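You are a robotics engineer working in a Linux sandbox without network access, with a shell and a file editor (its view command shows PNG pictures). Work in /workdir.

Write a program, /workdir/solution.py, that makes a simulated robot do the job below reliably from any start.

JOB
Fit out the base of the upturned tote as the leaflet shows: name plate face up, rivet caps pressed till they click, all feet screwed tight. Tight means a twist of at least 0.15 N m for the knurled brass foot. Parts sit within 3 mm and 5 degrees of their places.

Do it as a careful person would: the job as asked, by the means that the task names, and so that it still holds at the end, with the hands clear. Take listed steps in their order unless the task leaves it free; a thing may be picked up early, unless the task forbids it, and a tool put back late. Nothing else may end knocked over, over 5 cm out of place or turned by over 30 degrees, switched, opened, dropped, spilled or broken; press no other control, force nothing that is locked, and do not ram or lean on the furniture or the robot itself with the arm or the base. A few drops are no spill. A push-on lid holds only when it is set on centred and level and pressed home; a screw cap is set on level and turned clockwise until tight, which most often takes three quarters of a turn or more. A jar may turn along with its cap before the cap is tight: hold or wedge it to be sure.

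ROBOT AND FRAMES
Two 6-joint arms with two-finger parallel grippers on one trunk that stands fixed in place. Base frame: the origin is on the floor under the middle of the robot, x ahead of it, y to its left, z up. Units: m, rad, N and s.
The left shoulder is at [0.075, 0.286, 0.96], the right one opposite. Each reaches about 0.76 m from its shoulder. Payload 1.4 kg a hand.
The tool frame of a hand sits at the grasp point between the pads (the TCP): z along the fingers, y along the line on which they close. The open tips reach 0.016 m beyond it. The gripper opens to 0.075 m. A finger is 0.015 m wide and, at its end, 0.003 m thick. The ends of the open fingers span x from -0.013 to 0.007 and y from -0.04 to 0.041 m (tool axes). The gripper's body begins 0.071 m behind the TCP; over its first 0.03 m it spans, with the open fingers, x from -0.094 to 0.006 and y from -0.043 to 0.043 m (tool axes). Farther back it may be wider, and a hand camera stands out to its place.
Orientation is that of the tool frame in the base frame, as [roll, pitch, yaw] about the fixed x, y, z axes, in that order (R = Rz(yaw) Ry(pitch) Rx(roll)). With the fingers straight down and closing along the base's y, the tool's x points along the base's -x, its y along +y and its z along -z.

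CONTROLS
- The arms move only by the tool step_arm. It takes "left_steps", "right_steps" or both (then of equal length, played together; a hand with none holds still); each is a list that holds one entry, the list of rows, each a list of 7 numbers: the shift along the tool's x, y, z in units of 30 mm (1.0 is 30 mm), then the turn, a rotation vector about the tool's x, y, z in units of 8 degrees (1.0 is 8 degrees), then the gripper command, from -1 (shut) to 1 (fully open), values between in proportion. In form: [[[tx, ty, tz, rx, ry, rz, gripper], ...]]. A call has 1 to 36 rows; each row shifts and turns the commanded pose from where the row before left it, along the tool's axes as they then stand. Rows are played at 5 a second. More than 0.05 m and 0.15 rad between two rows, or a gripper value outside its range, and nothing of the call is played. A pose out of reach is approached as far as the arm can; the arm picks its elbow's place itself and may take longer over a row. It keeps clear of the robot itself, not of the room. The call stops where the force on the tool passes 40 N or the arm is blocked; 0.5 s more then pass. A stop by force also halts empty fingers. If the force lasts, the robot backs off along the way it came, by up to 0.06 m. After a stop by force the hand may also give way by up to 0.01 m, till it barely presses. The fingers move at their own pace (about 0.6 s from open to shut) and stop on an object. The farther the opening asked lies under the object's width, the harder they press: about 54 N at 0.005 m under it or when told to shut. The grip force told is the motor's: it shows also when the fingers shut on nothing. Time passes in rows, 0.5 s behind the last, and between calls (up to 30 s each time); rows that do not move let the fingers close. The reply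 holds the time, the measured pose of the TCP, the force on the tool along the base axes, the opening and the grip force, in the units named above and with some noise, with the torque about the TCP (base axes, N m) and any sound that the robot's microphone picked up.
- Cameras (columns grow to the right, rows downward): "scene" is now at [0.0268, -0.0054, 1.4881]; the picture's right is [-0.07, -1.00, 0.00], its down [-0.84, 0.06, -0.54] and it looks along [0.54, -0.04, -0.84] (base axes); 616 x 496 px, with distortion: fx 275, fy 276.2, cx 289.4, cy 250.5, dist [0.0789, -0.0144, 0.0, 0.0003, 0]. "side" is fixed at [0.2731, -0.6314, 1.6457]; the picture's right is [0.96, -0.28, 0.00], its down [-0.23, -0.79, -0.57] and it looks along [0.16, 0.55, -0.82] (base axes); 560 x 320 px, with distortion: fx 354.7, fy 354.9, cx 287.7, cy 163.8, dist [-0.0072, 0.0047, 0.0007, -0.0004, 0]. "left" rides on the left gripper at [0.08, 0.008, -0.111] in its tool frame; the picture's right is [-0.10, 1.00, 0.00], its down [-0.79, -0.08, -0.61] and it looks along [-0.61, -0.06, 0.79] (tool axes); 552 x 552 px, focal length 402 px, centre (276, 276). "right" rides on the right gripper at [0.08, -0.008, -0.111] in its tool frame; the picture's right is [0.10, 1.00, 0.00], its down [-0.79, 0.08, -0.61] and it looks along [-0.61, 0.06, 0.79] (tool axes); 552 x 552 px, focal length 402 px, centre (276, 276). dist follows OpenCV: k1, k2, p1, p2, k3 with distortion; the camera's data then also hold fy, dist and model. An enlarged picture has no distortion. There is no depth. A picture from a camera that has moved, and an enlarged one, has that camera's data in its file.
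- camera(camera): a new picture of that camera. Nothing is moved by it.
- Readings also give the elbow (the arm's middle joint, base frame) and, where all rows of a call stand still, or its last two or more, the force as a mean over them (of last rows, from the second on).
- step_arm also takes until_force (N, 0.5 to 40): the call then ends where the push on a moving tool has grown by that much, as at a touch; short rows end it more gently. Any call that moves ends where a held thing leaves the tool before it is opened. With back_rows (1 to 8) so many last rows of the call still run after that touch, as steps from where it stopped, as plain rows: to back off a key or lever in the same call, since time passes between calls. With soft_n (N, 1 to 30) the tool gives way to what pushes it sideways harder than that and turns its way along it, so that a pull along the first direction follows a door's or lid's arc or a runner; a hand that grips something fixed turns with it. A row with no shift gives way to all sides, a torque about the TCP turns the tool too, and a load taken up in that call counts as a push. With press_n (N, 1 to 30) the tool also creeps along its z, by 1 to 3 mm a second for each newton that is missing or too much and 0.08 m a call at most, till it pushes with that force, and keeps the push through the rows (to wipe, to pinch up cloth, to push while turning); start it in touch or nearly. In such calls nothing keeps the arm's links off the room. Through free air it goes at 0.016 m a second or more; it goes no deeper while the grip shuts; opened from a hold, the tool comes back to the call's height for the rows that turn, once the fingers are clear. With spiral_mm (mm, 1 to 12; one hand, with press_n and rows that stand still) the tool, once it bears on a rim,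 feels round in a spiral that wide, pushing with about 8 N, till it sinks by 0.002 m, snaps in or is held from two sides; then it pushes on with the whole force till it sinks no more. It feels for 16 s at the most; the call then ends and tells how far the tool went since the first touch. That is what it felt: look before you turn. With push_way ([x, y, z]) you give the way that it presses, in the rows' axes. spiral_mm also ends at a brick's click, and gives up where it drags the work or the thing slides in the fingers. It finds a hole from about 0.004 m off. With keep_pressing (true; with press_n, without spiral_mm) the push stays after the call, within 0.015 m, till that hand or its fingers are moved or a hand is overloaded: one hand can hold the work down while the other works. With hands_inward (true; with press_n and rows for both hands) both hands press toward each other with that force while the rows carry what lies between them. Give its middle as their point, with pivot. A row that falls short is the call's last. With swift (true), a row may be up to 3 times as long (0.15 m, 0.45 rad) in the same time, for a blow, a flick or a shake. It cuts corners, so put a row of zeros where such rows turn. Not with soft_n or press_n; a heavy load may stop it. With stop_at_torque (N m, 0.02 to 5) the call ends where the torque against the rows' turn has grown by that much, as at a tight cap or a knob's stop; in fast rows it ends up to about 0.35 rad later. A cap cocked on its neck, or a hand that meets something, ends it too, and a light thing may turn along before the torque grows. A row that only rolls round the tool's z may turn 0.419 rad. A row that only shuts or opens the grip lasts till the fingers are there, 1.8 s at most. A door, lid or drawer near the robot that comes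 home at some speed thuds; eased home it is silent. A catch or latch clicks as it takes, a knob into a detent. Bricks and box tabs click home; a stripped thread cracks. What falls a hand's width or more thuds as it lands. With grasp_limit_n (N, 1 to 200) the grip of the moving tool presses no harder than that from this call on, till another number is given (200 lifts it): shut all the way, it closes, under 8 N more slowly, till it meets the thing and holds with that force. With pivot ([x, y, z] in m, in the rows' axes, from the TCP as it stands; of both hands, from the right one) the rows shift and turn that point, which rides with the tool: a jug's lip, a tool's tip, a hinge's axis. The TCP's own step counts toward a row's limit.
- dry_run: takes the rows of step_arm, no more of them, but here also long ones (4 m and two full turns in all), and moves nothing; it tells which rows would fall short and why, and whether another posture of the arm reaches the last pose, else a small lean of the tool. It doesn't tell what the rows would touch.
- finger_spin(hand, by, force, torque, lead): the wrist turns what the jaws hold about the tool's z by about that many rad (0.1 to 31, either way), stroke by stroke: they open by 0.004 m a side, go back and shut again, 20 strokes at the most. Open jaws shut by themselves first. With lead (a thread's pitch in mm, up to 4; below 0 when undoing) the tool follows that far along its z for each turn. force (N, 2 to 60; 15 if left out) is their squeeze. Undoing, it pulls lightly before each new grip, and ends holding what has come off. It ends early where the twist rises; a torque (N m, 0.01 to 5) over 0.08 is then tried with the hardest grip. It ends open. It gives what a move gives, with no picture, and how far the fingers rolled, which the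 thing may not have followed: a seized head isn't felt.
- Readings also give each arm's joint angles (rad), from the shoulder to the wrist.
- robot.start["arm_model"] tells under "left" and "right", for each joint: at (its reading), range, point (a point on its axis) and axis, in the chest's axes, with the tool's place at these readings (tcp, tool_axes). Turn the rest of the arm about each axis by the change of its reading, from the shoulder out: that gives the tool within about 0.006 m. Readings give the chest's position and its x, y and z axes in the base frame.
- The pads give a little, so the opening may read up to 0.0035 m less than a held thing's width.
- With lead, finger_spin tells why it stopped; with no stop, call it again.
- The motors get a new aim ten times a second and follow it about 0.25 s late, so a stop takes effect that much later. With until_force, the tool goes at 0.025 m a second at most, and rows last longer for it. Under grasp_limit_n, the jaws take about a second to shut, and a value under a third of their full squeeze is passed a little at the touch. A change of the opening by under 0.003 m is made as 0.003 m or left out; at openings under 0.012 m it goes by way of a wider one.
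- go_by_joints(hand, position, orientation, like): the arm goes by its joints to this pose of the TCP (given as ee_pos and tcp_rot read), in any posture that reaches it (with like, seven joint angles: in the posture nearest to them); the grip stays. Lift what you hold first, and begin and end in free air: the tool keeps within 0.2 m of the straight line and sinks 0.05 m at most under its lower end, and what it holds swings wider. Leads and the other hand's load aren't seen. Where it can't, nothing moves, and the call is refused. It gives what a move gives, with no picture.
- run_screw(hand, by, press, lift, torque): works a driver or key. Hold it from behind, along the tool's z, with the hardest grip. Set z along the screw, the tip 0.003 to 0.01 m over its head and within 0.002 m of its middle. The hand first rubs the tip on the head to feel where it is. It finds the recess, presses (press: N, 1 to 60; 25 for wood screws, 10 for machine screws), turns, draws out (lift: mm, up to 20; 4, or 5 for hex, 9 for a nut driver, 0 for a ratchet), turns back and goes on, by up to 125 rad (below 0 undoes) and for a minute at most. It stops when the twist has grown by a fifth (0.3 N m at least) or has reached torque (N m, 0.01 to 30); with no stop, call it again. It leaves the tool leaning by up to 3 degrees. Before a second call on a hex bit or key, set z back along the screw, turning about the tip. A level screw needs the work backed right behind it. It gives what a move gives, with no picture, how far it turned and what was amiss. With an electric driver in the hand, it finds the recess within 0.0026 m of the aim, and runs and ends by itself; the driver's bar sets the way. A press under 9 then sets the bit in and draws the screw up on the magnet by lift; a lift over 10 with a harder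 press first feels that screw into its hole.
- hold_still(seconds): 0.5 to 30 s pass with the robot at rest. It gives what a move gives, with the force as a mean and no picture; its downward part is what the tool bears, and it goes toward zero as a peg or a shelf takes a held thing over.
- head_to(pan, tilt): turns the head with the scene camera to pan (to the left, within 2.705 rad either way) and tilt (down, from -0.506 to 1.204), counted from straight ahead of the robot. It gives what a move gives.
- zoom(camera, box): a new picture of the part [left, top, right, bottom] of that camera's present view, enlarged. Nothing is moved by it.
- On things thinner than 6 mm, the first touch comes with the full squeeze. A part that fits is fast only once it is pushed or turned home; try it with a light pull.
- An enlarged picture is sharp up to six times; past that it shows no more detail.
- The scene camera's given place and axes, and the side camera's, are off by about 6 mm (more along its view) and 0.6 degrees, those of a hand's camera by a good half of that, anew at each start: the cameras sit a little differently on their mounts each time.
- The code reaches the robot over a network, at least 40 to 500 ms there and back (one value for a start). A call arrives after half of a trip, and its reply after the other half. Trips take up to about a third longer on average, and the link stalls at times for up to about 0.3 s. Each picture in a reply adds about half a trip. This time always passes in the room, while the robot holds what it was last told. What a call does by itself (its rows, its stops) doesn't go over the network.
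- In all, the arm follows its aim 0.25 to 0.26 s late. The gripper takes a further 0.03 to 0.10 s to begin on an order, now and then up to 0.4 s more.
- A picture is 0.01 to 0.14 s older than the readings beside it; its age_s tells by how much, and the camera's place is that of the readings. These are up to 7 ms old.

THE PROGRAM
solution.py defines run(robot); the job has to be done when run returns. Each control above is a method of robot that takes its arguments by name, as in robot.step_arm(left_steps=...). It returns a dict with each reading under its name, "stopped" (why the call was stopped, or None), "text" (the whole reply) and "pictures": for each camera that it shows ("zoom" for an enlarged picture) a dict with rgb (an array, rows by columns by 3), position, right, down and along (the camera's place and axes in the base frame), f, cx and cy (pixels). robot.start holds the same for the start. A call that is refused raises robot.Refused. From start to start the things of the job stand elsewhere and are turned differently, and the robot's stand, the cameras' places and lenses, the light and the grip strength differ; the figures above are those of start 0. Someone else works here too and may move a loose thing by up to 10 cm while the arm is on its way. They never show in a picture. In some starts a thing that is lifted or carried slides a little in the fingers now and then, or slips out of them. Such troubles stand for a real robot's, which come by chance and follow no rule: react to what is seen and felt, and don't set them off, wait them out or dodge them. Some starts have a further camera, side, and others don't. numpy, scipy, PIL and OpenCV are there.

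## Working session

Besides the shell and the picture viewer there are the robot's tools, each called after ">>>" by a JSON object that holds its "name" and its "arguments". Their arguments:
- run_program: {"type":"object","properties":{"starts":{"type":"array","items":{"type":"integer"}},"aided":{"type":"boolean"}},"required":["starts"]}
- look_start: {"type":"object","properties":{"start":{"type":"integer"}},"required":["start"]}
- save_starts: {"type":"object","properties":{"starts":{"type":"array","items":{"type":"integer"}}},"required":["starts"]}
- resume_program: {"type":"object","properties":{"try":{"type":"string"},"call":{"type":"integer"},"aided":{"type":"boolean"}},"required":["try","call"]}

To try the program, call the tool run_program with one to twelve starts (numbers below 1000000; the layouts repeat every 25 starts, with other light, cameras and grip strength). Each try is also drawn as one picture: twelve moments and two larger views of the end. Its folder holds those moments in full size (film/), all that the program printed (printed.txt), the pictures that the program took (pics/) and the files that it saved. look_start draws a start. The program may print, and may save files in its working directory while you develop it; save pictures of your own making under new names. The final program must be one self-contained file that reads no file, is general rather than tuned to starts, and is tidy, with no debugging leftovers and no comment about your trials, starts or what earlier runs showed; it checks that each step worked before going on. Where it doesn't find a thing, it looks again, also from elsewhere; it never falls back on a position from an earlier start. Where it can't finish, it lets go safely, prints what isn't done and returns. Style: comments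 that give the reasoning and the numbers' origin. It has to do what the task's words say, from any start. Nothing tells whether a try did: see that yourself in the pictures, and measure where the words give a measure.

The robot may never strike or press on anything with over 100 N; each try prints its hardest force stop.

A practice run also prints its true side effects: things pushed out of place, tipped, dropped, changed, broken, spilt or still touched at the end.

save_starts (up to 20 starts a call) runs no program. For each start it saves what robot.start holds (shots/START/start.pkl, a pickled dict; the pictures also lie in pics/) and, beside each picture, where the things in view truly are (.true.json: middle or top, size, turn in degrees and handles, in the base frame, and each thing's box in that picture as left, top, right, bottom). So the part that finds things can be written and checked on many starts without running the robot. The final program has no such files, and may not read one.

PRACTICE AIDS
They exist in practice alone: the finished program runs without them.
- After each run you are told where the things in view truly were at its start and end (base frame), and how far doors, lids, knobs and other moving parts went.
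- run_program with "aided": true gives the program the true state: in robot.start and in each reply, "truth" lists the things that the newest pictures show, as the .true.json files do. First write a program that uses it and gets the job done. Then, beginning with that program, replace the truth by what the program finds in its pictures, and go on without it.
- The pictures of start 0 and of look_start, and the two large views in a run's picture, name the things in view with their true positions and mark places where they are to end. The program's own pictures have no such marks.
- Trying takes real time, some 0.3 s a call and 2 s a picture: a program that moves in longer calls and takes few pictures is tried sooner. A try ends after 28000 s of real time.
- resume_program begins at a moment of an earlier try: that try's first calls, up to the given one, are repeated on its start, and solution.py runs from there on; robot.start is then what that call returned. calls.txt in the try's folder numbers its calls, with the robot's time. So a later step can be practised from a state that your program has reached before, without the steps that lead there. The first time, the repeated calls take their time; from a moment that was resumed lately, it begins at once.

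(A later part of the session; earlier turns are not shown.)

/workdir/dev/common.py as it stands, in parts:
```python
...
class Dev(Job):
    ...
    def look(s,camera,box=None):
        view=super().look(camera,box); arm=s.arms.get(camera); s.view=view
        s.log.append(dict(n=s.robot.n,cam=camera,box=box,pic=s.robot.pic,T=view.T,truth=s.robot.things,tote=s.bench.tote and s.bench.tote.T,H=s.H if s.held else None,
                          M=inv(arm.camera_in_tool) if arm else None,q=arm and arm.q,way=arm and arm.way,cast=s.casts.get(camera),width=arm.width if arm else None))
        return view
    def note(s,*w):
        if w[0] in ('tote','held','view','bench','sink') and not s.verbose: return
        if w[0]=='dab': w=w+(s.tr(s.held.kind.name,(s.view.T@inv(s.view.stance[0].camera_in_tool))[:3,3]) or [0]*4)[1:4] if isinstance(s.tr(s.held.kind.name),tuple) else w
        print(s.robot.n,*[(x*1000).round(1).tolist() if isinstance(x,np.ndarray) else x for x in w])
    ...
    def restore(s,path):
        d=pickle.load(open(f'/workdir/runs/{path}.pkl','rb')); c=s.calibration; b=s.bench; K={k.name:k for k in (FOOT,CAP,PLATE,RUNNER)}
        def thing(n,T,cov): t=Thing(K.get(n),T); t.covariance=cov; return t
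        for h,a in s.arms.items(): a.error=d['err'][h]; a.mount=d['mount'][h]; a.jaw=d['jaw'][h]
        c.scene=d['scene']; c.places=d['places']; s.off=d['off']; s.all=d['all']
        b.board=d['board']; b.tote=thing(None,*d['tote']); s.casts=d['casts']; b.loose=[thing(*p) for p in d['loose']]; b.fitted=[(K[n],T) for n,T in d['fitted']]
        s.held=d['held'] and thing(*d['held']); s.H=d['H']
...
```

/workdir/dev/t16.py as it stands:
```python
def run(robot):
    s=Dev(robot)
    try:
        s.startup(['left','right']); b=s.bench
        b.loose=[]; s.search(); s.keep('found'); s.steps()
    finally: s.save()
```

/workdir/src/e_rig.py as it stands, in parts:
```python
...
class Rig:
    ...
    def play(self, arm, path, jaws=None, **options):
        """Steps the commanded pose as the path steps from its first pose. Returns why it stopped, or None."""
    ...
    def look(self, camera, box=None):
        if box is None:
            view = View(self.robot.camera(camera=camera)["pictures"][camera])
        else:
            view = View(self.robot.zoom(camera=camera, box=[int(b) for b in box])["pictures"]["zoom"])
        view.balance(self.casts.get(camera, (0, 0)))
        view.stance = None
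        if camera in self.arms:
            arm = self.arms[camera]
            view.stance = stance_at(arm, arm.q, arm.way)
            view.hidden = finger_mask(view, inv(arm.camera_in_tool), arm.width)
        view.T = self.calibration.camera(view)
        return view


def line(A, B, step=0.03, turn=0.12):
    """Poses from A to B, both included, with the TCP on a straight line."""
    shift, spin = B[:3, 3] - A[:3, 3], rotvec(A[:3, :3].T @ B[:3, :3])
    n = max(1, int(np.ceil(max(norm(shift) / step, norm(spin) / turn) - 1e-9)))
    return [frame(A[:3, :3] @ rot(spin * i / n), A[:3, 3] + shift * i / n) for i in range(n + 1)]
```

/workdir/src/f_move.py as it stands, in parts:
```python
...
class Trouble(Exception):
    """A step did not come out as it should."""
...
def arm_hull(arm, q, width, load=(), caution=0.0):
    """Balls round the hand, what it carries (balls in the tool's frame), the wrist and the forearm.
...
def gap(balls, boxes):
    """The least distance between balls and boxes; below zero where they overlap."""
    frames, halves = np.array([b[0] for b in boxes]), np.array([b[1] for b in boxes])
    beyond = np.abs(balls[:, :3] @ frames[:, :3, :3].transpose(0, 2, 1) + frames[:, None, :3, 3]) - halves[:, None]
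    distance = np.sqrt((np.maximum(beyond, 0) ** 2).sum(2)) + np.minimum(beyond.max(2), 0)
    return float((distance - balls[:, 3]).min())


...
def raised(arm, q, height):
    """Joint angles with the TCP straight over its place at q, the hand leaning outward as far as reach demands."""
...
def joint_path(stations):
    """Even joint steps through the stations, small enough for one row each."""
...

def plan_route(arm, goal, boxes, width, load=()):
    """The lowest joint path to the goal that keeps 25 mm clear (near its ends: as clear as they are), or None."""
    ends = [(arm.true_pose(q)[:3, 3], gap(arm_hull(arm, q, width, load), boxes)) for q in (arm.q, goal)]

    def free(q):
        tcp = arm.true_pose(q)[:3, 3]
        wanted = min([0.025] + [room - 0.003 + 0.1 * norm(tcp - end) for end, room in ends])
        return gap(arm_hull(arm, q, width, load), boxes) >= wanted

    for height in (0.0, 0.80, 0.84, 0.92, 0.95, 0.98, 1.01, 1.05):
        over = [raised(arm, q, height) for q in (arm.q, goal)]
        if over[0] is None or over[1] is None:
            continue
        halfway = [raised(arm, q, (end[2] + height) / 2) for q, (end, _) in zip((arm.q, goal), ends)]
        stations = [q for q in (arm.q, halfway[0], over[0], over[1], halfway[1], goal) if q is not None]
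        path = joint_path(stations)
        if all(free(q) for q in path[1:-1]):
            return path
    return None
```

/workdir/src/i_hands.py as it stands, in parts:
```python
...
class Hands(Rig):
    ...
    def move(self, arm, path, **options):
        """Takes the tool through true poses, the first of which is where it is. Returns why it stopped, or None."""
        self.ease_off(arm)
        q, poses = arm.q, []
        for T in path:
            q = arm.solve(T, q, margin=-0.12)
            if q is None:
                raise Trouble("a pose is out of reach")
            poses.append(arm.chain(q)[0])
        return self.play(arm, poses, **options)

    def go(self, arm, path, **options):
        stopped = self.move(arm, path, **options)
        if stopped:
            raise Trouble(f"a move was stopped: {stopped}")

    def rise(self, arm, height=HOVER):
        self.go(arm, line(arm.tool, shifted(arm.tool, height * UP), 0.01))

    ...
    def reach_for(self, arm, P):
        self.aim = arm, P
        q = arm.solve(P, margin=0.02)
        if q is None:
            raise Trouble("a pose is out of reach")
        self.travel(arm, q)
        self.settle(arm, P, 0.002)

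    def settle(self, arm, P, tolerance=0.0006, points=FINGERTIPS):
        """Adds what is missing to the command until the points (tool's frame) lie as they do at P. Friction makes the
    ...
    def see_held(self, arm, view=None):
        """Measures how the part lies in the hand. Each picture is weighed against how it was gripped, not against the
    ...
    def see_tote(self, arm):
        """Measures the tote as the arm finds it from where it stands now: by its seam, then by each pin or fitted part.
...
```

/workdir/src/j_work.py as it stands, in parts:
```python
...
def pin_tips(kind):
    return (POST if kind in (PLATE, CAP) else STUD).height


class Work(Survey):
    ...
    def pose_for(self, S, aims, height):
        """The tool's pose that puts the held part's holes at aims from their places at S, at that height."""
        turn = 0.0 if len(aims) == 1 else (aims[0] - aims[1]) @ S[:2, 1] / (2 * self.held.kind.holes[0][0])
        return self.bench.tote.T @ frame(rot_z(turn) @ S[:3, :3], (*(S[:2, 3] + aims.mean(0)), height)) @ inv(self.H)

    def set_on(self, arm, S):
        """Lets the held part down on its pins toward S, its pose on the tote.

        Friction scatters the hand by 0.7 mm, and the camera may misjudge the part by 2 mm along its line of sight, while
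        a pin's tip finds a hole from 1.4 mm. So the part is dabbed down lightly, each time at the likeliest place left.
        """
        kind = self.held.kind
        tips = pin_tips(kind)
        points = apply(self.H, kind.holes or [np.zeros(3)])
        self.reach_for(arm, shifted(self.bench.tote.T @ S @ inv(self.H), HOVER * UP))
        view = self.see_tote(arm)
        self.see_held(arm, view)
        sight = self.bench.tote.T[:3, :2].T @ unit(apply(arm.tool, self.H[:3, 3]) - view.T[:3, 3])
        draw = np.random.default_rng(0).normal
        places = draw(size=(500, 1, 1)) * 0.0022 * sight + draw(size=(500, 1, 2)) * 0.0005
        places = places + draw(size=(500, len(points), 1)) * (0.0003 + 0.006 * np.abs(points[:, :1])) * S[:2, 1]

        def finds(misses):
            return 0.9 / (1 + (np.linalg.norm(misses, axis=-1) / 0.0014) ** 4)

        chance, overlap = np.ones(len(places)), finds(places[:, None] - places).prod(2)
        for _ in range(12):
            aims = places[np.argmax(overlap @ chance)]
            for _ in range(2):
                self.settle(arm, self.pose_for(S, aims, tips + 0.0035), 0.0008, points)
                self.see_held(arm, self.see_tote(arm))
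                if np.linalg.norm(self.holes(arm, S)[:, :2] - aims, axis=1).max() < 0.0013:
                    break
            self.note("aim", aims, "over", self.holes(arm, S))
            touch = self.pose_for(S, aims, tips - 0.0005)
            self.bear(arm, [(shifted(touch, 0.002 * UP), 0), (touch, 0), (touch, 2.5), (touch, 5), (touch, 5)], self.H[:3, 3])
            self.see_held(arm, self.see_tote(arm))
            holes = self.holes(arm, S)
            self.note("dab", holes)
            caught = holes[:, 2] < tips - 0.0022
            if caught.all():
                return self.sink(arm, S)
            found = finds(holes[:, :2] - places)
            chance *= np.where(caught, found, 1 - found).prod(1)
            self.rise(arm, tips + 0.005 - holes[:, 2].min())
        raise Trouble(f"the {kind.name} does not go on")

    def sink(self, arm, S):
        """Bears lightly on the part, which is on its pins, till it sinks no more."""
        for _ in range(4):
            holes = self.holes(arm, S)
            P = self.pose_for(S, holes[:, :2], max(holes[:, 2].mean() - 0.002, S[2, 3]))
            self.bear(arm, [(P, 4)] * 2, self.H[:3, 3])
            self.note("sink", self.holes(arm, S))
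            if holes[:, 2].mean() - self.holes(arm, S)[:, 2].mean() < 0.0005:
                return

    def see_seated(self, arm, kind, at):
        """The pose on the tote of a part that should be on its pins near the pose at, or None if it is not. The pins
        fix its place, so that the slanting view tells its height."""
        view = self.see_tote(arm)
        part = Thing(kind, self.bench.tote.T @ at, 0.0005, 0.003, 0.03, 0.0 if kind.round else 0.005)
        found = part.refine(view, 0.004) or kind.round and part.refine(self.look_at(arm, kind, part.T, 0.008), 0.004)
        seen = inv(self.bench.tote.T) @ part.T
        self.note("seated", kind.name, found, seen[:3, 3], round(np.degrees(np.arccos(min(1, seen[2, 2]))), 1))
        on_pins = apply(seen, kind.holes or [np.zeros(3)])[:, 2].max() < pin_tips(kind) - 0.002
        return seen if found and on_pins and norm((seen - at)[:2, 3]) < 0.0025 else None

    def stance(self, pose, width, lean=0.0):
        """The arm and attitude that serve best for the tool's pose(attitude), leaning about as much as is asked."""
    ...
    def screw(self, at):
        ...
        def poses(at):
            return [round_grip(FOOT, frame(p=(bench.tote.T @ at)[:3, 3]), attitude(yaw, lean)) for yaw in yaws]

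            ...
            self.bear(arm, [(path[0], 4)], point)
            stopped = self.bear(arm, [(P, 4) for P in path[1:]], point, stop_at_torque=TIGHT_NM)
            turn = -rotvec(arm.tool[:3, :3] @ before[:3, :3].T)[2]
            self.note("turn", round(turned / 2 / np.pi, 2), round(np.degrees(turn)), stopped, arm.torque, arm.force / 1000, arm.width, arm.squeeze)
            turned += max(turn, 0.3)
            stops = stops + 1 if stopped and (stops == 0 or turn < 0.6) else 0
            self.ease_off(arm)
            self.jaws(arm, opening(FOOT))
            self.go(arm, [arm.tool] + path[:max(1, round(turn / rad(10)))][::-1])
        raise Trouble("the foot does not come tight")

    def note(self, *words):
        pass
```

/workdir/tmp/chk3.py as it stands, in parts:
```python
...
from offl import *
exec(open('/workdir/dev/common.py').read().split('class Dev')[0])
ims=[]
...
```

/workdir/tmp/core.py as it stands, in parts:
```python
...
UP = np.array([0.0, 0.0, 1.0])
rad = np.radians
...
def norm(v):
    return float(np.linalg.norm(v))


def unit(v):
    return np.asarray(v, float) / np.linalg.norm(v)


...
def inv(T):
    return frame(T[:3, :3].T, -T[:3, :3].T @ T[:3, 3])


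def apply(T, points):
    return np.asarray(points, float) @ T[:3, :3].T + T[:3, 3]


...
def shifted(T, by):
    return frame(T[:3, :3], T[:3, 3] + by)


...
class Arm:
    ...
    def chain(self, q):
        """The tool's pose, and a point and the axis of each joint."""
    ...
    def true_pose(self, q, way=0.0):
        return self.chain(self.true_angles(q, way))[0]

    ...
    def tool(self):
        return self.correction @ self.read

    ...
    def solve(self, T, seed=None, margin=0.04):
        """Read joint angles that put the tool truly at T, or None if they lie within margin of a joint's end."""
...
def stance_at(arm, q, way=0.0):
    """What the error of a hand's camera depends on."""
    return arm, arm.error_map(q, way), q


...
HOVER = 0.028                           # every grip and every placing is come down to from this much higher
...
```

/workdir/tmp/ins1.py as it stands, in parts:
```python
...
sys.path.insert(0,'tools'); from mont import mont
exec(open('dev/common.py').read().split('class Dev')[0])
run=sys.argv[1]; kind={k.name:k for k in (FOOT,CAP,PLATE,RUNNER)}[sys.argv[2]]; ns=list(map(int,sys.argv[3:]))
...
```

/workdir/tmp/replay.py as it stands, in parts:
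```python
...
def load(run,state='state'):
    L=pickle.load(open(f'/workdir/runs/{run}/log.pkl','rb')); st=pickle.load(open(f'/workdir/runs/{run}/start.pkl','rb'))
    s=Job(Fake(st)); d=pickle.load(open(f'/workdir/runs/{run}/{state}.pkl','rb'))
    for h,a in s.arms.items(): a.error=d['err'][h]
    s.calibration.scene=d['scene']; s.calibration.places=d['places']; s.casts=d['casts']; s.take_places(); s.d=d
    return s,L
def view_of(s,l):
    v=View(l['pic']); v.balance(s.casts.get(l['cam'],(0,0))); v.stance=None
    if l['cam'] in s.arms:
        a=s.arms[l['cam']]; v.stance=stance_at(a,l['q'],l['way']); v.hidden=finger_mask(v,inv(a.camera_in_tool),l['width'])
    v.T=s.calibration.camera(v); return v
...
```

```bash
cd /workdir && python3 - <<'EOF'
def sub(p,a,b):
    s=open(p).read(); assert s.count(a)==1,(p,a,s.count(a)); open(p,'w').write(s.replace(a,b))
sub('src/e_rig.py','''            view.stance = stance_at(arm, arm.q, arm.way)
''','''            view.told = arm.read @ arm.mount    # the place given with the picture strays from the readings by some mm
            view.stance = stance_at(arm, arm.q, arm.way)
''')
s=open('src/f_move.py').read()
i=s.index('def plan_route')
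s=s[:i]+'''def plan_route(arm, goal, boxes, width, load=()):
    """The lowest joint path to the goal that keeps 25 mm clear (near its ends: as clear as they are). Failing that, the
    one that comes closest to it, if it keeps 10 mm; or None."""
    ends = [(arm.true_pose(q)[:3, 3], gap(arm_hull(arm, q, width, load), boxes)) for q in (arm.q, goal)]
    best = (np.inf, None)
    for height in (0.0, 0.80, 0.84, 0.92, 0.95, 0.98, 1.01, 1.05):
        over = [raised(arm, q, height) for q in (arm.q, goal)]
        if over[0] is None or over[1] is None:
            continue
        halfway = [raised(arm, q, (end[2] + height) / 2) for q, (end, _) in zip((arm.q, goal), ends)]
        path, lack = joint_path([q for q in (arm.q, halfway[0], *over, halfway[1], goal) if q is not None]), 0.0
        for q in path[1:-1]:
            tcp, room = arm.true_pose(q)[:3, 3], gap(arm_hull(arm, q, width, load), boxes)
            wanted = min([0.025] + [there - 0.003 + 0.1 * norm(tcp - end) for end, there in ends])
            lack = max(lack, wanted - room if room > min(0.010, wanted - 0.002) else np.inf)
            if lack >= best[0]:
                break
        best = min(best, (lack, path), key=lambda route: route[0])
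        if lack == 0:
            break
    return best[1]
'''
open('src/f_move.py','w').write(s)
s=open('src/j_work.py').read()
i=s.index('    def set_on'); j=s.index('    def sink')
s=s[:i]+'''    def set_on(self, arm, S):
        """Lets the held part down on its pins toward S, its pose on the tote.

        Friction scatters the hand by 0.7 mm, and the camera may misjudge the part by 2 mm along its line of sight, while
        a pin's tip finds a hole from 1.4 mm. So the part is dabbed down, each time at the likeliest place left. The arm
        is so soft that a miss costs only a newton or two, and the height at which it stops tells of the camera's error.
        """
        kind = self.held.kind
        tips, drop = pin_tips(kind), min(pin_tips(kind) - S[2, 3], 0.008)
        points = apply(self.H, kind.holes or [np.zeros(3)])
        self.reach_for(arm, shifted(self.bench.tote.T @ S @ inv(self.H), HOVER * UP))
        view = self.see_tote(arm)
        self.see_held(arm, view)
        draw = np.random.default_rng(0).normal
        errors = draw(size=(600, 1, 1)) * 0.002 * self.bench.tote.T[:3, :3].T @ unit(apply(arm.tool, self.H[:3, 3]) - view.T[:3, 3])
        places = errors[..., :2] + draw(size=(600, 1, 2)) * 0.0005
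        places = places + draw(size=(600, len(points), 1)) * (0.0003 + 0.006 * np.abs(points[:, :1])) * S[:2, 1]

        def finds(misses):
            return 0.9 / (1 + (np.linalg.norm(misses, axis=-1) / 0.0014) ** 4)

        chance, overlap, drift, level = np.ones(len(places)), finds(places[:, None] - places).prod(2), 0.0, tips
        for dab in range(14):
            aims = places[np.argmax(overlap @ chance)] - drift
            for _ in range(2):
                self.settle(arm, self.pose_for(S, aims, level + 0.004), 0.0007, points)
                self.see_held(arm, self.see_tote(arm))
                over = self.holes(arm, S)
                if np.linalg.norm(over[:, :2] - aims, axis=1).max() < 0.0012:
                    break
            self.note("aim", aims, "over", over)
            self.rise(arm, level - 0.0015 - over[:, 2].mean(), 0.002)
            landed = self.holes(arm, S)
            self.rise(arm, 0.0005 - drop, 0.002)
            self.see_held(arm, self.see_tote(arm))
            holes = self.holes(arm, S)
            self.note("dab", landed, holes)
            caught = holes[:, 2] < level - 0.55 * drop
            if caught.all():
                return self.sink(arm, S)
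            found = finds(landed[:, :2] - places)
            chance *= np.where(caught, found, 1 - found).prod(1)
            drift += 0.5 * (landed[:, :2] - over[:, :2] - drift).mean(0)
            if dab == 0 and not caught.any():
                level = tips + np.clip(holes[:, 2].mean() - tips, -0.001, 0.002)
                chance *= np.exp(-0.5 * ((holes[:, 2].mean() - tips - errors[:, 0, 2]) / 0.0015) ** 2)
            self.rise(arm, drop + 0.006)
        raise Trouble(f"the {kind.name} does not go on")

'''+s[j:]
s=s.replace("0.002 * self.bench.tote.T[:3, :3].T @ unit(apply(arm.tool, self.H[:3, 3]) - view.T[:3, 3])","0.002 * sight")
s=s.replace("        draw = np.random.default_rng(0).normal\n","        sight = self.bench.tote.T[:3, :3].T @ unit(apply(arm.tool, self.H[:3, 3]) - view.T[:3, 3])\n        draw = np.random.default_rng(0).normal\n")
s=s.replace("[:, 2].max() < pin_tips(kind) - 0.002","[:, 2].max() < (pin_tips(kind) + at[2, 3]) / 2 + 0.0005")
s=s.replace("self.go(arm, [arm.tool] + path[:max(1, round(turn / rad(10)))][::-1])","self.go(arm, [arm.tool] + path[:max(1, round(turn / rad(10)))][::-1])")
open('src/j_work.py','w').write(s)
sub('src/i_hands.py','''    def rise(self, arm, height=HOVER):
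        self.go(arm, line(arm.tool, shifted(arm.tool, height * UP), 0.01))''','''    def rise(self, arm, height=HOVER, step=0.01):
        self.go(arm, line(arm.tool, shifted(arm.tool, height * UP), step))''')
sub('src/i_hands.py','''        q, poses = arm.q, []
        for T in path:
            q = arm.solve(T, q, margin=-0.12)
            if q is None:
                raise Trouble("a pose is out of reach")
            poses.append(arm.chain(q)[0])
        return self.play(arm, poses, **options)''','''        q, poses = arm.q, []
        for T in path:
            q = arm.solve(T, q, margin=-0.12)
            if q is None:
                raise Trouble("a pose is out of reach")
            poses += line(poses[-1], arm.chain(q)[0], 0.04, 0.13)[1:] if poses else [arm.chain(q)[0]]
        return self.play(arm, poses, **options)''')
sub('dev/common.py',"if w[0]=='dab': w=w+","if w[0]=='dab': w=w+('| view-tool',s.view.T[:3,3]-(s.view.stance[0].tool@s.view.stance[0].camera_in_tool)[:3,3])*0+")
EOF
sed -i "s/w=w+('| view-tool',s.view.T\[:3,3\]-(s.view.stance\[0\].tool@s.view.stance\[0\].camera_in_tool)\[:3,3\])\*0+/w=w+/" dev/common.py; grep -n "'dab'" dev/common.py | cut -c1-120
python3 - <<'EOF'
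p='/workdir/dev/common.py'; s=open(p).read()
s=s.replace("q=arm and arm.q,way","read=arm and arm.read,q=arm and arm.q,way")
open(p,'w').write(s)
p='/workdir/tmp/replay.py'; s=open(p).read()
s=s.replace("a=s.arms[l['cam']]; v.stance","a=s.arms[l['cam']]; v.told=l['read']@a.mount if 'read' in l else v.told; v.stance")
s=s.replace("a.error=d['err'][h]","a.error=d['err'][h]; a.mount=d['mount'][h]")
open(p,'w').write(s)
EOF
python3 tools/build.py dev/common.py dev/t16.py
```

```text
29:        if w[0]=='dab': w=w+(s.tr(s.held.kind.name,(s.view.T@inv(s.view.stance[0].camera_in_tool))[:3,3]) or [0]*4)[1
```

>>> {"name": "run_program", "arguments": {"starts": [7,6], "aided": true}}

```text
start 7: the program ran to its end; ended at 976 s after 628 calls; force stops 0; side effects: none; picture: runs/036_start7/film.png
truly, at the start (base frame, m): upturned tote bag middle [0.431, -0.071, 0.818], turned -169.0 degrees; leather runner middle [0.406, 0.237, 0.759], turned -94.0 degrees; leather runner middle [0.472, 0.233, 0.759], turned -94.0 degrees; brass name plate middle [0.434, -0.266, 0.758], turned -94.0 degrees; rivet cap middle [0.4, -0.202, 0.754], turned -107.0 degrees; rivet cap middle [0.378, -0.265, 0.754], turned 1.0 degrees; knurled brass foot middle [0.534, 0.239, 0.757], turned -89.0 degrees; knurled brass foot middle [0.246, 0.026, 0.757], turned -91.0 degrees; knurled brass foot middle [0.485, -0.334, 0.757], turned 18.0 degrees; knurled brass foot middle [0.342, -0.246, 0.757], turned 112.0 degrees; tote job board middle [0.377, -0.016, 0.748], turned -94.0 degrees
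truly, at the end (base frame, m): upturned tote bag middle [0.431, -0.071, 0.818], turned -169.0 degrees; leather runner middle [0.423, -0.035, 0.876], turned 11.0 degrees; leather runner middle [0.515, 0.072, 0.751], turned 12.0 degrees; brass name plate middle [0.43, -0.071, 0.875], turned 11.0 degrees; rivet cap middle [0.328, -0.195, 0.754], turned -80.0 degrees; rivet cap middle [0.461, -0.065, 0.883], turned -28.0 degrees; knurled brass foot middle [0.534, 0.239, 0.757], turned -89.0 degrees; knurled brass foot middle [0.246, 0.026, 0.757], turned -91.0 degrees; knurled brass foot middle [0.485, -0.334, 0.757], turned 18.0 degrees; knurled brass foot middle [0.342, -0.246, 0.757], turned 112.0 degrees
]
542 dab [[0.2, 0.4, 12.9], [0.2, 0.3, 13.2]] [[0.5, -0.5, 5.8], [0.5, -0.1, 5.8]] [-1.0, -36.5, 8.5] 180.0 1
548 seated runner True [0.9, -37.2, -1.3] 1.2
548 DONE ('runner', [1.0, -36.9, 1.5], 180.0, 0, 'bag', [0.431, -0.071, 0.818], -169.0, 0) t 755.6 cpu 63
kept runner0 at call 548
548 choose runner [472.7, 239.2, 757.0] left 1.19 30
553 spot runner 1.14 [1.7, 2.0, 0.0] 0
573 going on 0.85 True 30
575 STOPPED stopped in row 8 (left hand): the held thing left the tool; the commanded pose is now the measured one
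Fitting a runner: the way was cut short: stopped in row 8 (left hand): the held thing left the tool; the commanded pose is now the measured one.
584 seated runner False [0.0, 37.0, 0.0] 0.0
592 inspect runner left 0.77 [515.0, 76.7, 749.0] 0
597 inspect runner right 1.02 [516.1, 72.3, 749.0] 0
597 places [0.0, 3.0, 4.6, 3.0, 3.8, 4.3, 3.2, 3.8, 4.6]
597 room [0.0, 0.0] 0
597 aside foot [247.4, 27.5, 749.0] 0.0 0.0 False
597 aside foot [342.4, -246.5, 749.0] 0.0 0.0 False
597 choose runner [516.1, 72.3, 749.0] right 0.79 30
601 spot runner 1.14 [-2.8, -3.2, 0.0] 0
Fitting a runner: no runner is within reach.
608 places [0.0, 3.0, 4.6, 3.0, 3.8, 4.3, 3.2, 3.8, 4.6]
608 room [0.0, 0.0] 0
608 aside foot [247.4, 27.5, 749.0] 0.0 0.0 False
608 aside foot [342.4, -246.5, 749.0] 0.0 0.0 False
Fitting a runner: no runner is within reach.
612 places [0.0, 3.0, 4.6, 3.0, 3.8, 4.3, 3.2, 3.8, 4.6]
612 room [0.0, 0.0] 0
612 aside foot [247.4, 27.5, 749.0] 0.0 0.0 False
612 aside foot [342.4, -246.5, 749.0] 0.0 0.0 False
Fitting a runner: no runner is within reach.
616 places [0.0, 3.0, 4.6, 3.0, 3.8, 4.3, 3.2, 3.8, 4.6]
616 room [0.0, 0.0] 0
616 aside foot [247.4, 27.5, 749.0] 0.0 0.0 False
616 aside foot [342.4, -246.5, 749.0] 0.0 0.0 False
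Fitting a runner: no runner is within reach.
620 places [0.0, 3.0, 4.6, 3.0, 3.8, 4.3, 3.2, 3.8, 4.6]
620 room [0.0, 0.0] 0
620 aside foot [247.4, 27.5, 749.0] 0.0 0.0 False
620 aside foot [342.4, -246.5, 749.0] 0.0 0.0 False
Fitting a runner: no runner is within reach.
624 places [0.0, 3.0, 4.6, 3.0, 3.8, 4.3, 3.2, 3.8, 4.6]
624 room [0.0, 0.0] 0
624 aside foot [247.4, 27.5, 749.0] 0.0 0.0 False
624 aside foot [342.4, -246.5, 749.0] 0.0 0.0 False
Fitting a runner: no runner is within reach.
628 places [0.0, 3.0, 4.6, 3.0, 3.8, 4.3, 3.2, 3.8, 4.6]
628 room [0.0, 0.0] 0
628 aside foot [247.4, 27.5, 749.0] 0.0 0.0 False
628 aside foot [342.4, -246.5, 749.0] 0.0 0.0 False
Fitting a runner: no runner is within reach.
GAVE UP

start 6: the program ran to its end; ended at 2989 s after 2007 calls; force stops 0; side effects: none; picture: runs/036_start6/film.png
truly, at the start (base frame, m): upturned tote bag middle [0.422, -0.066, 0.818], turned -95.0 degrees; leather runner middle [0.438, 0.208, 0.759], turned -95.0 degrees; leather runner middle [0.504, 0.203, 0.759], turned -95.0 degrees; brass name plate middle [0.458, -0.295, 0.758], turned -95.0 degrees; rivet cap middle [0.277, -0.255, 0.754], turned 58.0 degrees; rivet cap middle [0.373, -0.359, 0.754], turned 152.0 degrees; knurled brass foot middle [0.3, 0.144, 0.757], turned -100.0 degrees; knurled brass foot middle [0.293, 0.272, 0.757], turned 9.0 degrees; knurled brass foot middle [0.549, -0.019, 0.757], turned 49.0 degrees; knurled brass foot middle [0.288, -0.364, 0.757], turned -153.0 degrees; tote job board middle [0.404, -0.045, 0.748], turned -95.0 degrees
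truly, at the end (base frame, m): upturned tote bag middle [0.38, -0.062, 0.818], turned -97.0 degrees; leather runner middle [0.417, -0.067, 0.876], turned -96.0 degrees; leather runner middle [0.343, -0.057, 0.876], turned 83.0 degrees; brass name plate middle [0.38, -0.062, 0.875], turned -97.0 degrees; rivet cap middle [0.384, -0.031, 0.883], turned 144.0 degrees; rivet cap middle [0.377, -0.093, 0.883], turned -123.0 degrees; knurled brass foot middle [0.334, -0.142, 0.887], turned 144.0 degrees; knurled brass foot middle [0.354, 0.027, 0.887], turned 118.0 degrees; knurled brass foot middle [0.407, -0.151, 0.887], turned -89.0 degrees; knurled brass foot middle [0.427, 0.018, 0.887], turned 129.0 degrees
oot True [85.7, -37.3, 11.7] 0.6
1802 inspect foot right 1.47 [289.8, -334.7, 760.0] 89
1802 places [0.0, 3.1, 3.7, 3.9, 3.1, 3.7, 3.9, 3.1, 3.7, 3.9, 3.1, 3.7, 3.9, 3.1, 3.9]
1802 room [0.0, 0.0] 0
1802 choose foot [289.8, -334.7, 760.0] right 2.88 59
1806 spot foot 0.96 [1.4, 2.0, 0.0] 89
1818 going on 2.49 False 58
1830 spot foot 1.1 [7.2, 4.1, -5.8] 0
1830 choose foot [327.0, 151.8, 749.0] right 0.11 -10
1834 spot foot 0.87 [-10.1, -3.7, 0.0] 0
1850 going on 0.05 True -10
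1871 aim [[0.0, 0.0]] over [[-0.4, -0.8, 16.5]]
1875 dab [[-0.5, -0.8, 13.6]] [[-0.6, -0.1, 11.2]] [85.0, -35.9, 19.5] 245.0 4
1884 aim [[0.7, 0.4]] over [[1.0, -0.1, 15.1]]
1888 dab [[0.4, 1.5, 12.4]] [[-0.4, -0.4, 8.8]] [85.0, -35.9, 16.5] 245.0 0
1894 seated foot True [86.4, -37.1, 7.2] 0.7
1894 stroke right 1.0 0.0 111.0 -39.0
1898 seated foot True [86.4, -37.2, 10.4] 0.3
1903 turn 0.0 149 None [90.0, -10.0, 60.0] [3.3, 1.2, 4.0] 0.0204 28.4
1907 seated foot True [86.6, -37.3, 9.7] 0.5
1915 turn 0.42 149 None [100.0, -40.0, 30.0] [2.5, 0.2, 5.8] 0.0201 29.3
1919 seated foot True [86.9, -37.1, 10.0] 0.2
1928 turn 0.83 150 None [50.0, 0.0, 80.0] [1.6, 0.0, 4.5] 0.0201 27.6
1932 seated foot True [86.7, -37.1, 9.0] 0.2
1936 turn 1.25 149 None [50.0, 70.0, 70.0] [4.9, 2.1, 3.5] 0.0201 27.6
1940 seated foot True [86.6, -37.1, 8.4] 0.2
1944 turn 1.66 149 None [-160.0, 90.0, 100.0] [4.5, 4.4, 4.2] 0.0201 27.8
1948 seated foot True [86.4, -37.0, 8.1] 0.4
1953 turn 2.08 148 None [30.0, -140.0, 50.0] [2.4, 0.5, 5.6] 0.0201 27.6
1957 seated foot True [86.4, -37.0, 7.4] 0.3
1961 turn 2.49 149 None [160.0, -60.0, 80.0] [-2.6, -1.2, 2.9] 0.0201 28.3
1965 seated foot True [86.2, -37.1, 6.8] 0.4
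1969 turn 2.9 150 None [-190.0, 80.0, 70.0] [4.7, 3.5, 4.5] 0.0201 28.6
1973 seated foot True [86.4, -37.1, 6.7] 0.4
1982 turn 3.32 149 None [140.0, -90.0, 40.0] [1.5, 0.1, 4.8] 0.0201 27.5
1986 seated foot True [86.4, -37.1, 6.4] 0.5
1990 turn 3.73 143 stopped in row 30 (right hand): the torque grew by the amount asked; the commanded pose is now the measured one [-20.0, 140.0, -80.0] [-1.9, -0.1, -0.4] 0.0201 28.4
1993 seated foot True [86.2, -37.0, 5.8] 0.4
2002 turn 4.13 5 stopped in row 3 (right hand): the torque grew by the amount asked; the commanded pose is now the measured one [0.0, -160.0, -50.0] [1.1, 2.4, 2.7] 0.0204 29.9
2005 seated foot True [86.1, -37.1, 5.6] 0.1
2006 DONE ('foot', [85.0, -35.9, 12.5], 241.0, 0, 'bag', [0.38, -0.062, 0.818], -97.0, 0) t 2983.1 cpu 192
kept foot3 at call 2006
```

```bash
cd /workdir; grep -v "swing\|aside\|inspect" runs/036_start7/printed.txt | cut -c1-170 | head -120
```

```text
left misfit 23.5
right misfit 30.2
58 off [0.0018 0.0006 0.    ] -0.005591272681598535
kept state at call 58
kept found at call 101
101 places [0.2, 3.0, 3.9, 3.8, 3.8, 4.6, 3.8, 3.1, 4.6, 4.0, 4.0, 4.8, 5.4, 4.2, 4.8, 5.6]
101 room [0.0, 0.0] 0
101 choose plate [431.7, -267.1, 757.0] right 0.18 5
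105 spot plate 0.72 [1.4, -0.6, 0.0] 0
124 going on 0.16 True 5
134 aim [[0.0, -0.0], [0.0, 0.0]] over [[0.0, -1.1, 12.0], [0.0, -0.2, 11.6]]
137 dab [[0.3, -1.0, 11.9], [0.2, -0.2, 11.3]] [[0.4, -0.9, 11.3], [0.4, -0.2, 11.1]] [-2.2, -0.6, 9.5] 181.0 0
145 aim [[1.5, 0.2], [1.5, 0.4]] over [[1.5, -0.2, 15.3], [1.5, 0.3, 16.0]]
148 dab [[0.3, -0.4, 11.2], [0.3, -0.0, 11.6]] [[0.1, -1.1, 11.4], [0.1, -0.1, 11.1]] [-2.2, -0.6, 9.5] 181.0 0
161 aim [[2.5, 0.3], [2.5, 0.5]] over [[3.7, 0.7, 14.3], [3.7, 0.6, 14.5]]
164 dab [[4.5, 0.8, 10.9], [4.5, 0.7, 11.2]] [[3.0, 0.2, 2.3], [3.0, 0.4, 2.0]] [1.0, -0.2, 1.5] 180.0 0
170 seated plate True [1.1, -0.1, 1.9] 0.9
170 DONE ('plate', [1.0, -0.2, 0.5], 180.0, 0, 'bag', [0.431, -0.071, 0.818], -169.0, 0) t 366.2 cpu 43
kept plate0 at call 170
170 choose cap [378.0, -266.4, 749.0] right 0.0 0
174 spot cap 1.51 [-0.5, 0.2, 0.0] 0
188 going on 0.0 True 0
209 aim [[0.0, -0.0]] over [[0.7, -1.0, 13.3]]
213 dab [[-1.5, -1.5, 10.8]] [[-1.2, 0.1, 7.1]] [-31.6, 0.0, 10.5] -9.0 1
222 aim [[1.6, -0.4]] over [[2.2, -0.9, 12.9]]
226 dab [[1.5, -0.4, 10.4]] [[1.6, -1.1, 10.4]] [-28.6, -0.5, 13.5] -10.0 1
231 aim [[1.1, -0.6]] over [[0.5, -0.4, 12.4]]
235 dab [[-0.8, -0.1, 9.7]] [[-0.9, 0.0, 5.8]] [-30.6, -0.2, 9.5] -9.0 1
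244 aim [[1.7, -1.4]] over [[1.7, -1.2, 12.5]]
248 dab [[0.6, -3.1, 10.6]] [[0.9, -3.1, 10.4]] [-29.0, -2.5, 13.5] -10.0 1
265 aim [[1.6, 0.1]] over [[1.6, -0.2, 13.7]]
269 dab [[-0.6, -2.0, 10.3]] [[-1.0, -0.3, 6.9]] [-30.6, -0.2, 10.5] -10.0 0
286 aim [[2.2, 0.8]] over [[1.5, 1.2, 13.7]]
290 dab [[-0.3, 0.4, 9.4]] [[-0.6, 0.1, 5.7]] [-30.6, -0.2, 9.5] -10.0 1
307 aim [[2.7, -0.1]] over [[2.4, 0.4, 12.8]]
311 dab [[1.3, 0.4, 9.8]] [[1.2, -0.0, 10.2]] [-28.4, 0.4, 13.5] -9.0 1
318 aim [[2.3, -0.8]] over [[2.5, -0.9, 12.0]]
322 dab [[1.7, -2.0, 10.2]] [[1.5, -1.3, 9.9]] [-28.6, -0.5, 13.5] -10.0 0
331 aim [[1.6, -0.1]] over [[1.4, -0.2, 12.6]]
335 dab [[-0.1, -0.9, 8.3]] [[-0.8, -0.2, 5.5]] [-30.6, -0.2, 9.5] -10.0 0
344 aim [[2.2, -0.4]] over [[2.6, -0.2, 10.2]]
348 dab [[2.6, -0.7, 10.0]] [[2.6, -0.2, 10.1]] [-27.5, 0.2, 13.5] -10.0 0
357 aim [[0.3, 1.4]] over [[0.7, 1.0, 13.6]]
361 dab [[-1.7, 1.0, 11.5]] [[-1.4, 0.5, 8.6]] [-31.4, 1.0, 12.5] -9.0 0
370 aim [[2.4, -0.9]] over [[2.2, -0.0, 10.2]]
374 dab [[1.3, -0.4, 10.1]] [[1.8, -0.2, 10.1]] [-28.4, 0.4, 13.5] -11.0 0
381 aim [[2.0, -1.5]] over [[2.1, -1.7, 11.5]]
385 dab [[1.6, -2.1, 10.0]] [[1.7, -2.1, 10.0]] [-28.8, -1.5, 13.5] -10.0 1
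394 aim [[0.5, 1.5]] over [[0.8, 1.3, 10.0]]
398 dab [[-1.0, 0.9, 8.4]] [[-0.8, 0.2, 5.5]] [-30.4, 0.8, 9.5] -10.0 1
Fitting a cap: the cap does not go on.
413 spot cap 1.39 [-0.1, -0.2, -2.9] 0
417 choose cap [413.6, -350.3, 749.0] right 0.0 0
421 spot cap 1.36 [0.1, -0.2, 0.0] 0
437 going on 0.0 True 0
457 aim [[0.0, 0.0]] over [[0.7, 0.2, 9.9]]
461 dab [[0.1, 0.5, 8.7]] [[0.1, -0.3, 5.6]] [-30.4, 0.8, 9.5] 140.0 0
467 seated cap True [-31.2, 0.0, 5.5] 1.1
480 press 12 10.4 [-1.5, -1.7, 2.0] False None
481 HEARD : snap
481 press 19 17.1 [-1.5, -2.6, 4.3] True None
485 seated cap True [-31.3, -0.1, 4.2] 0.3
485 DONE ('cap', [-30.6, -0.2, 8.5], 141.0, 0, 'bag', [0.431, -0.071, 0.818], -169.0, 0) t 656.4 cpu 55
kept cap0 at call 485
485 choose cap [397.7, -203.6, 749.0] right 0.1 -10
493 spot cap -0.73 [16.1, -7.5, 3.7] 100
Fitting a cap: the cap is not where it was.
503 seated cap True [30.7, 0.3, -1.8] 0.9
505 seated cap True [30.8, -0.1, 5.1] 0.9
505 DONE ('cap', [-30.6, -0.2, 8.5], 141.0, 0, 'bag', [0.431, -0.071, 0.818], -169.0, 0) t 690.7 cpu 57
kept cap1 at call 505
505 choose runner [409.1, 238.9, 757.0] left 0.5 30
513 spot runner 1.2 [-0.7, 4.7, 0.0] 0
528 going on 0.25 True 30
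539 aim [[0.4, 0.1], [0.4, 0.2]] over [[-0.2, 0.2, 17.3], [-0.2, 0.3, 17.8]]
542 dab [[0.2, 0.4, 12.9], [0.2, 0.3, 13.2]] [[0.5, -0.5, 5.8], [0.5, -0.1, 5.8]] [-1.0, -36.5, 8.5] 180.0 1
548 seated runner True [0.9, -37.2, -1.3] 1.2
548 DONE ('runner', [1.0, -36.9, 1.5], 180.0, 0, 'bag', [0.431, -0.071, 0.818], -169.0, 0) t 755.6 cpu 63
kept runner0 at call 548
548 choose runner [472.7, 239.2, 757.0] left 1.19 30
553 spot runner 1.14 [1.7, 2.0, 0.0] 0
573 going on 0.85 True 30
575 STOPPED stopped in row 8 (left hand): the held thing left the tool; the commanded pose is now the measured one
Fitting a runner: the way was cut short: stopped in row 8 (left hand): the held thing left the tool; the commanded pose is now the measured one.
584 seated runner False [0.0, 37.0, 0.0] 0.0
597 places [0.0, 3.0, 4.6, 3.0, 3.8, 4.3, 3.2, 3.8, 4.6]
597 room [0.0, 0.0] 0
597 choose runner [516.1, 72.3, 749.0] right 0.79 30
601 spot runner 1.14 [-2.8, -3.2, 0.0] 0
Fitting a runner: no runner is within reach.
608 places [0.0, 3.0, 4.6, 3.0, 3.8, 4.3, 3.2, 3.8, 4.6]
608 room [0.0, 0.0] 0
Fitting a runner: no runner is within reach.
612 places [0.0, 3.0, 4.6, 3.0, 3.8, 4.3, 3.2, 3.8, 4.6]
612 room [0.0, 0.0] 0
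Fitting a runner: no runner is within reach.
616 places [0.0, 3.0, 4.6, 3.0, 3.8, 4.3, 3.2, 3.8, 4.6]
616 room [0.0, 0.0] 0
Fitting a runner: no runner is within reach.
620 places [0.0, 3.0, 4.6, 3.0, 3.8, 4.3, 3.2, 3.8, 4.6]
620 room [0.0, 0.0] 0
Fitting a runner: no runner is within reach.
624 places [0.0, 3.0, 4.6, 3.0, 3.8, 4.3, 3.2, 3.8, 4.6]
624 room [0.0, 0.0] 0
Fitting a runner: no runner is within reach.
628 places [0.0, 3.0, 4.6, 3.0, 3.8, 4.3, 3.2, 3.8, 4.6]
628 room [0.0, 0.0] 0
Fitting a runner: no runner is within reach.
GAVE UP
```

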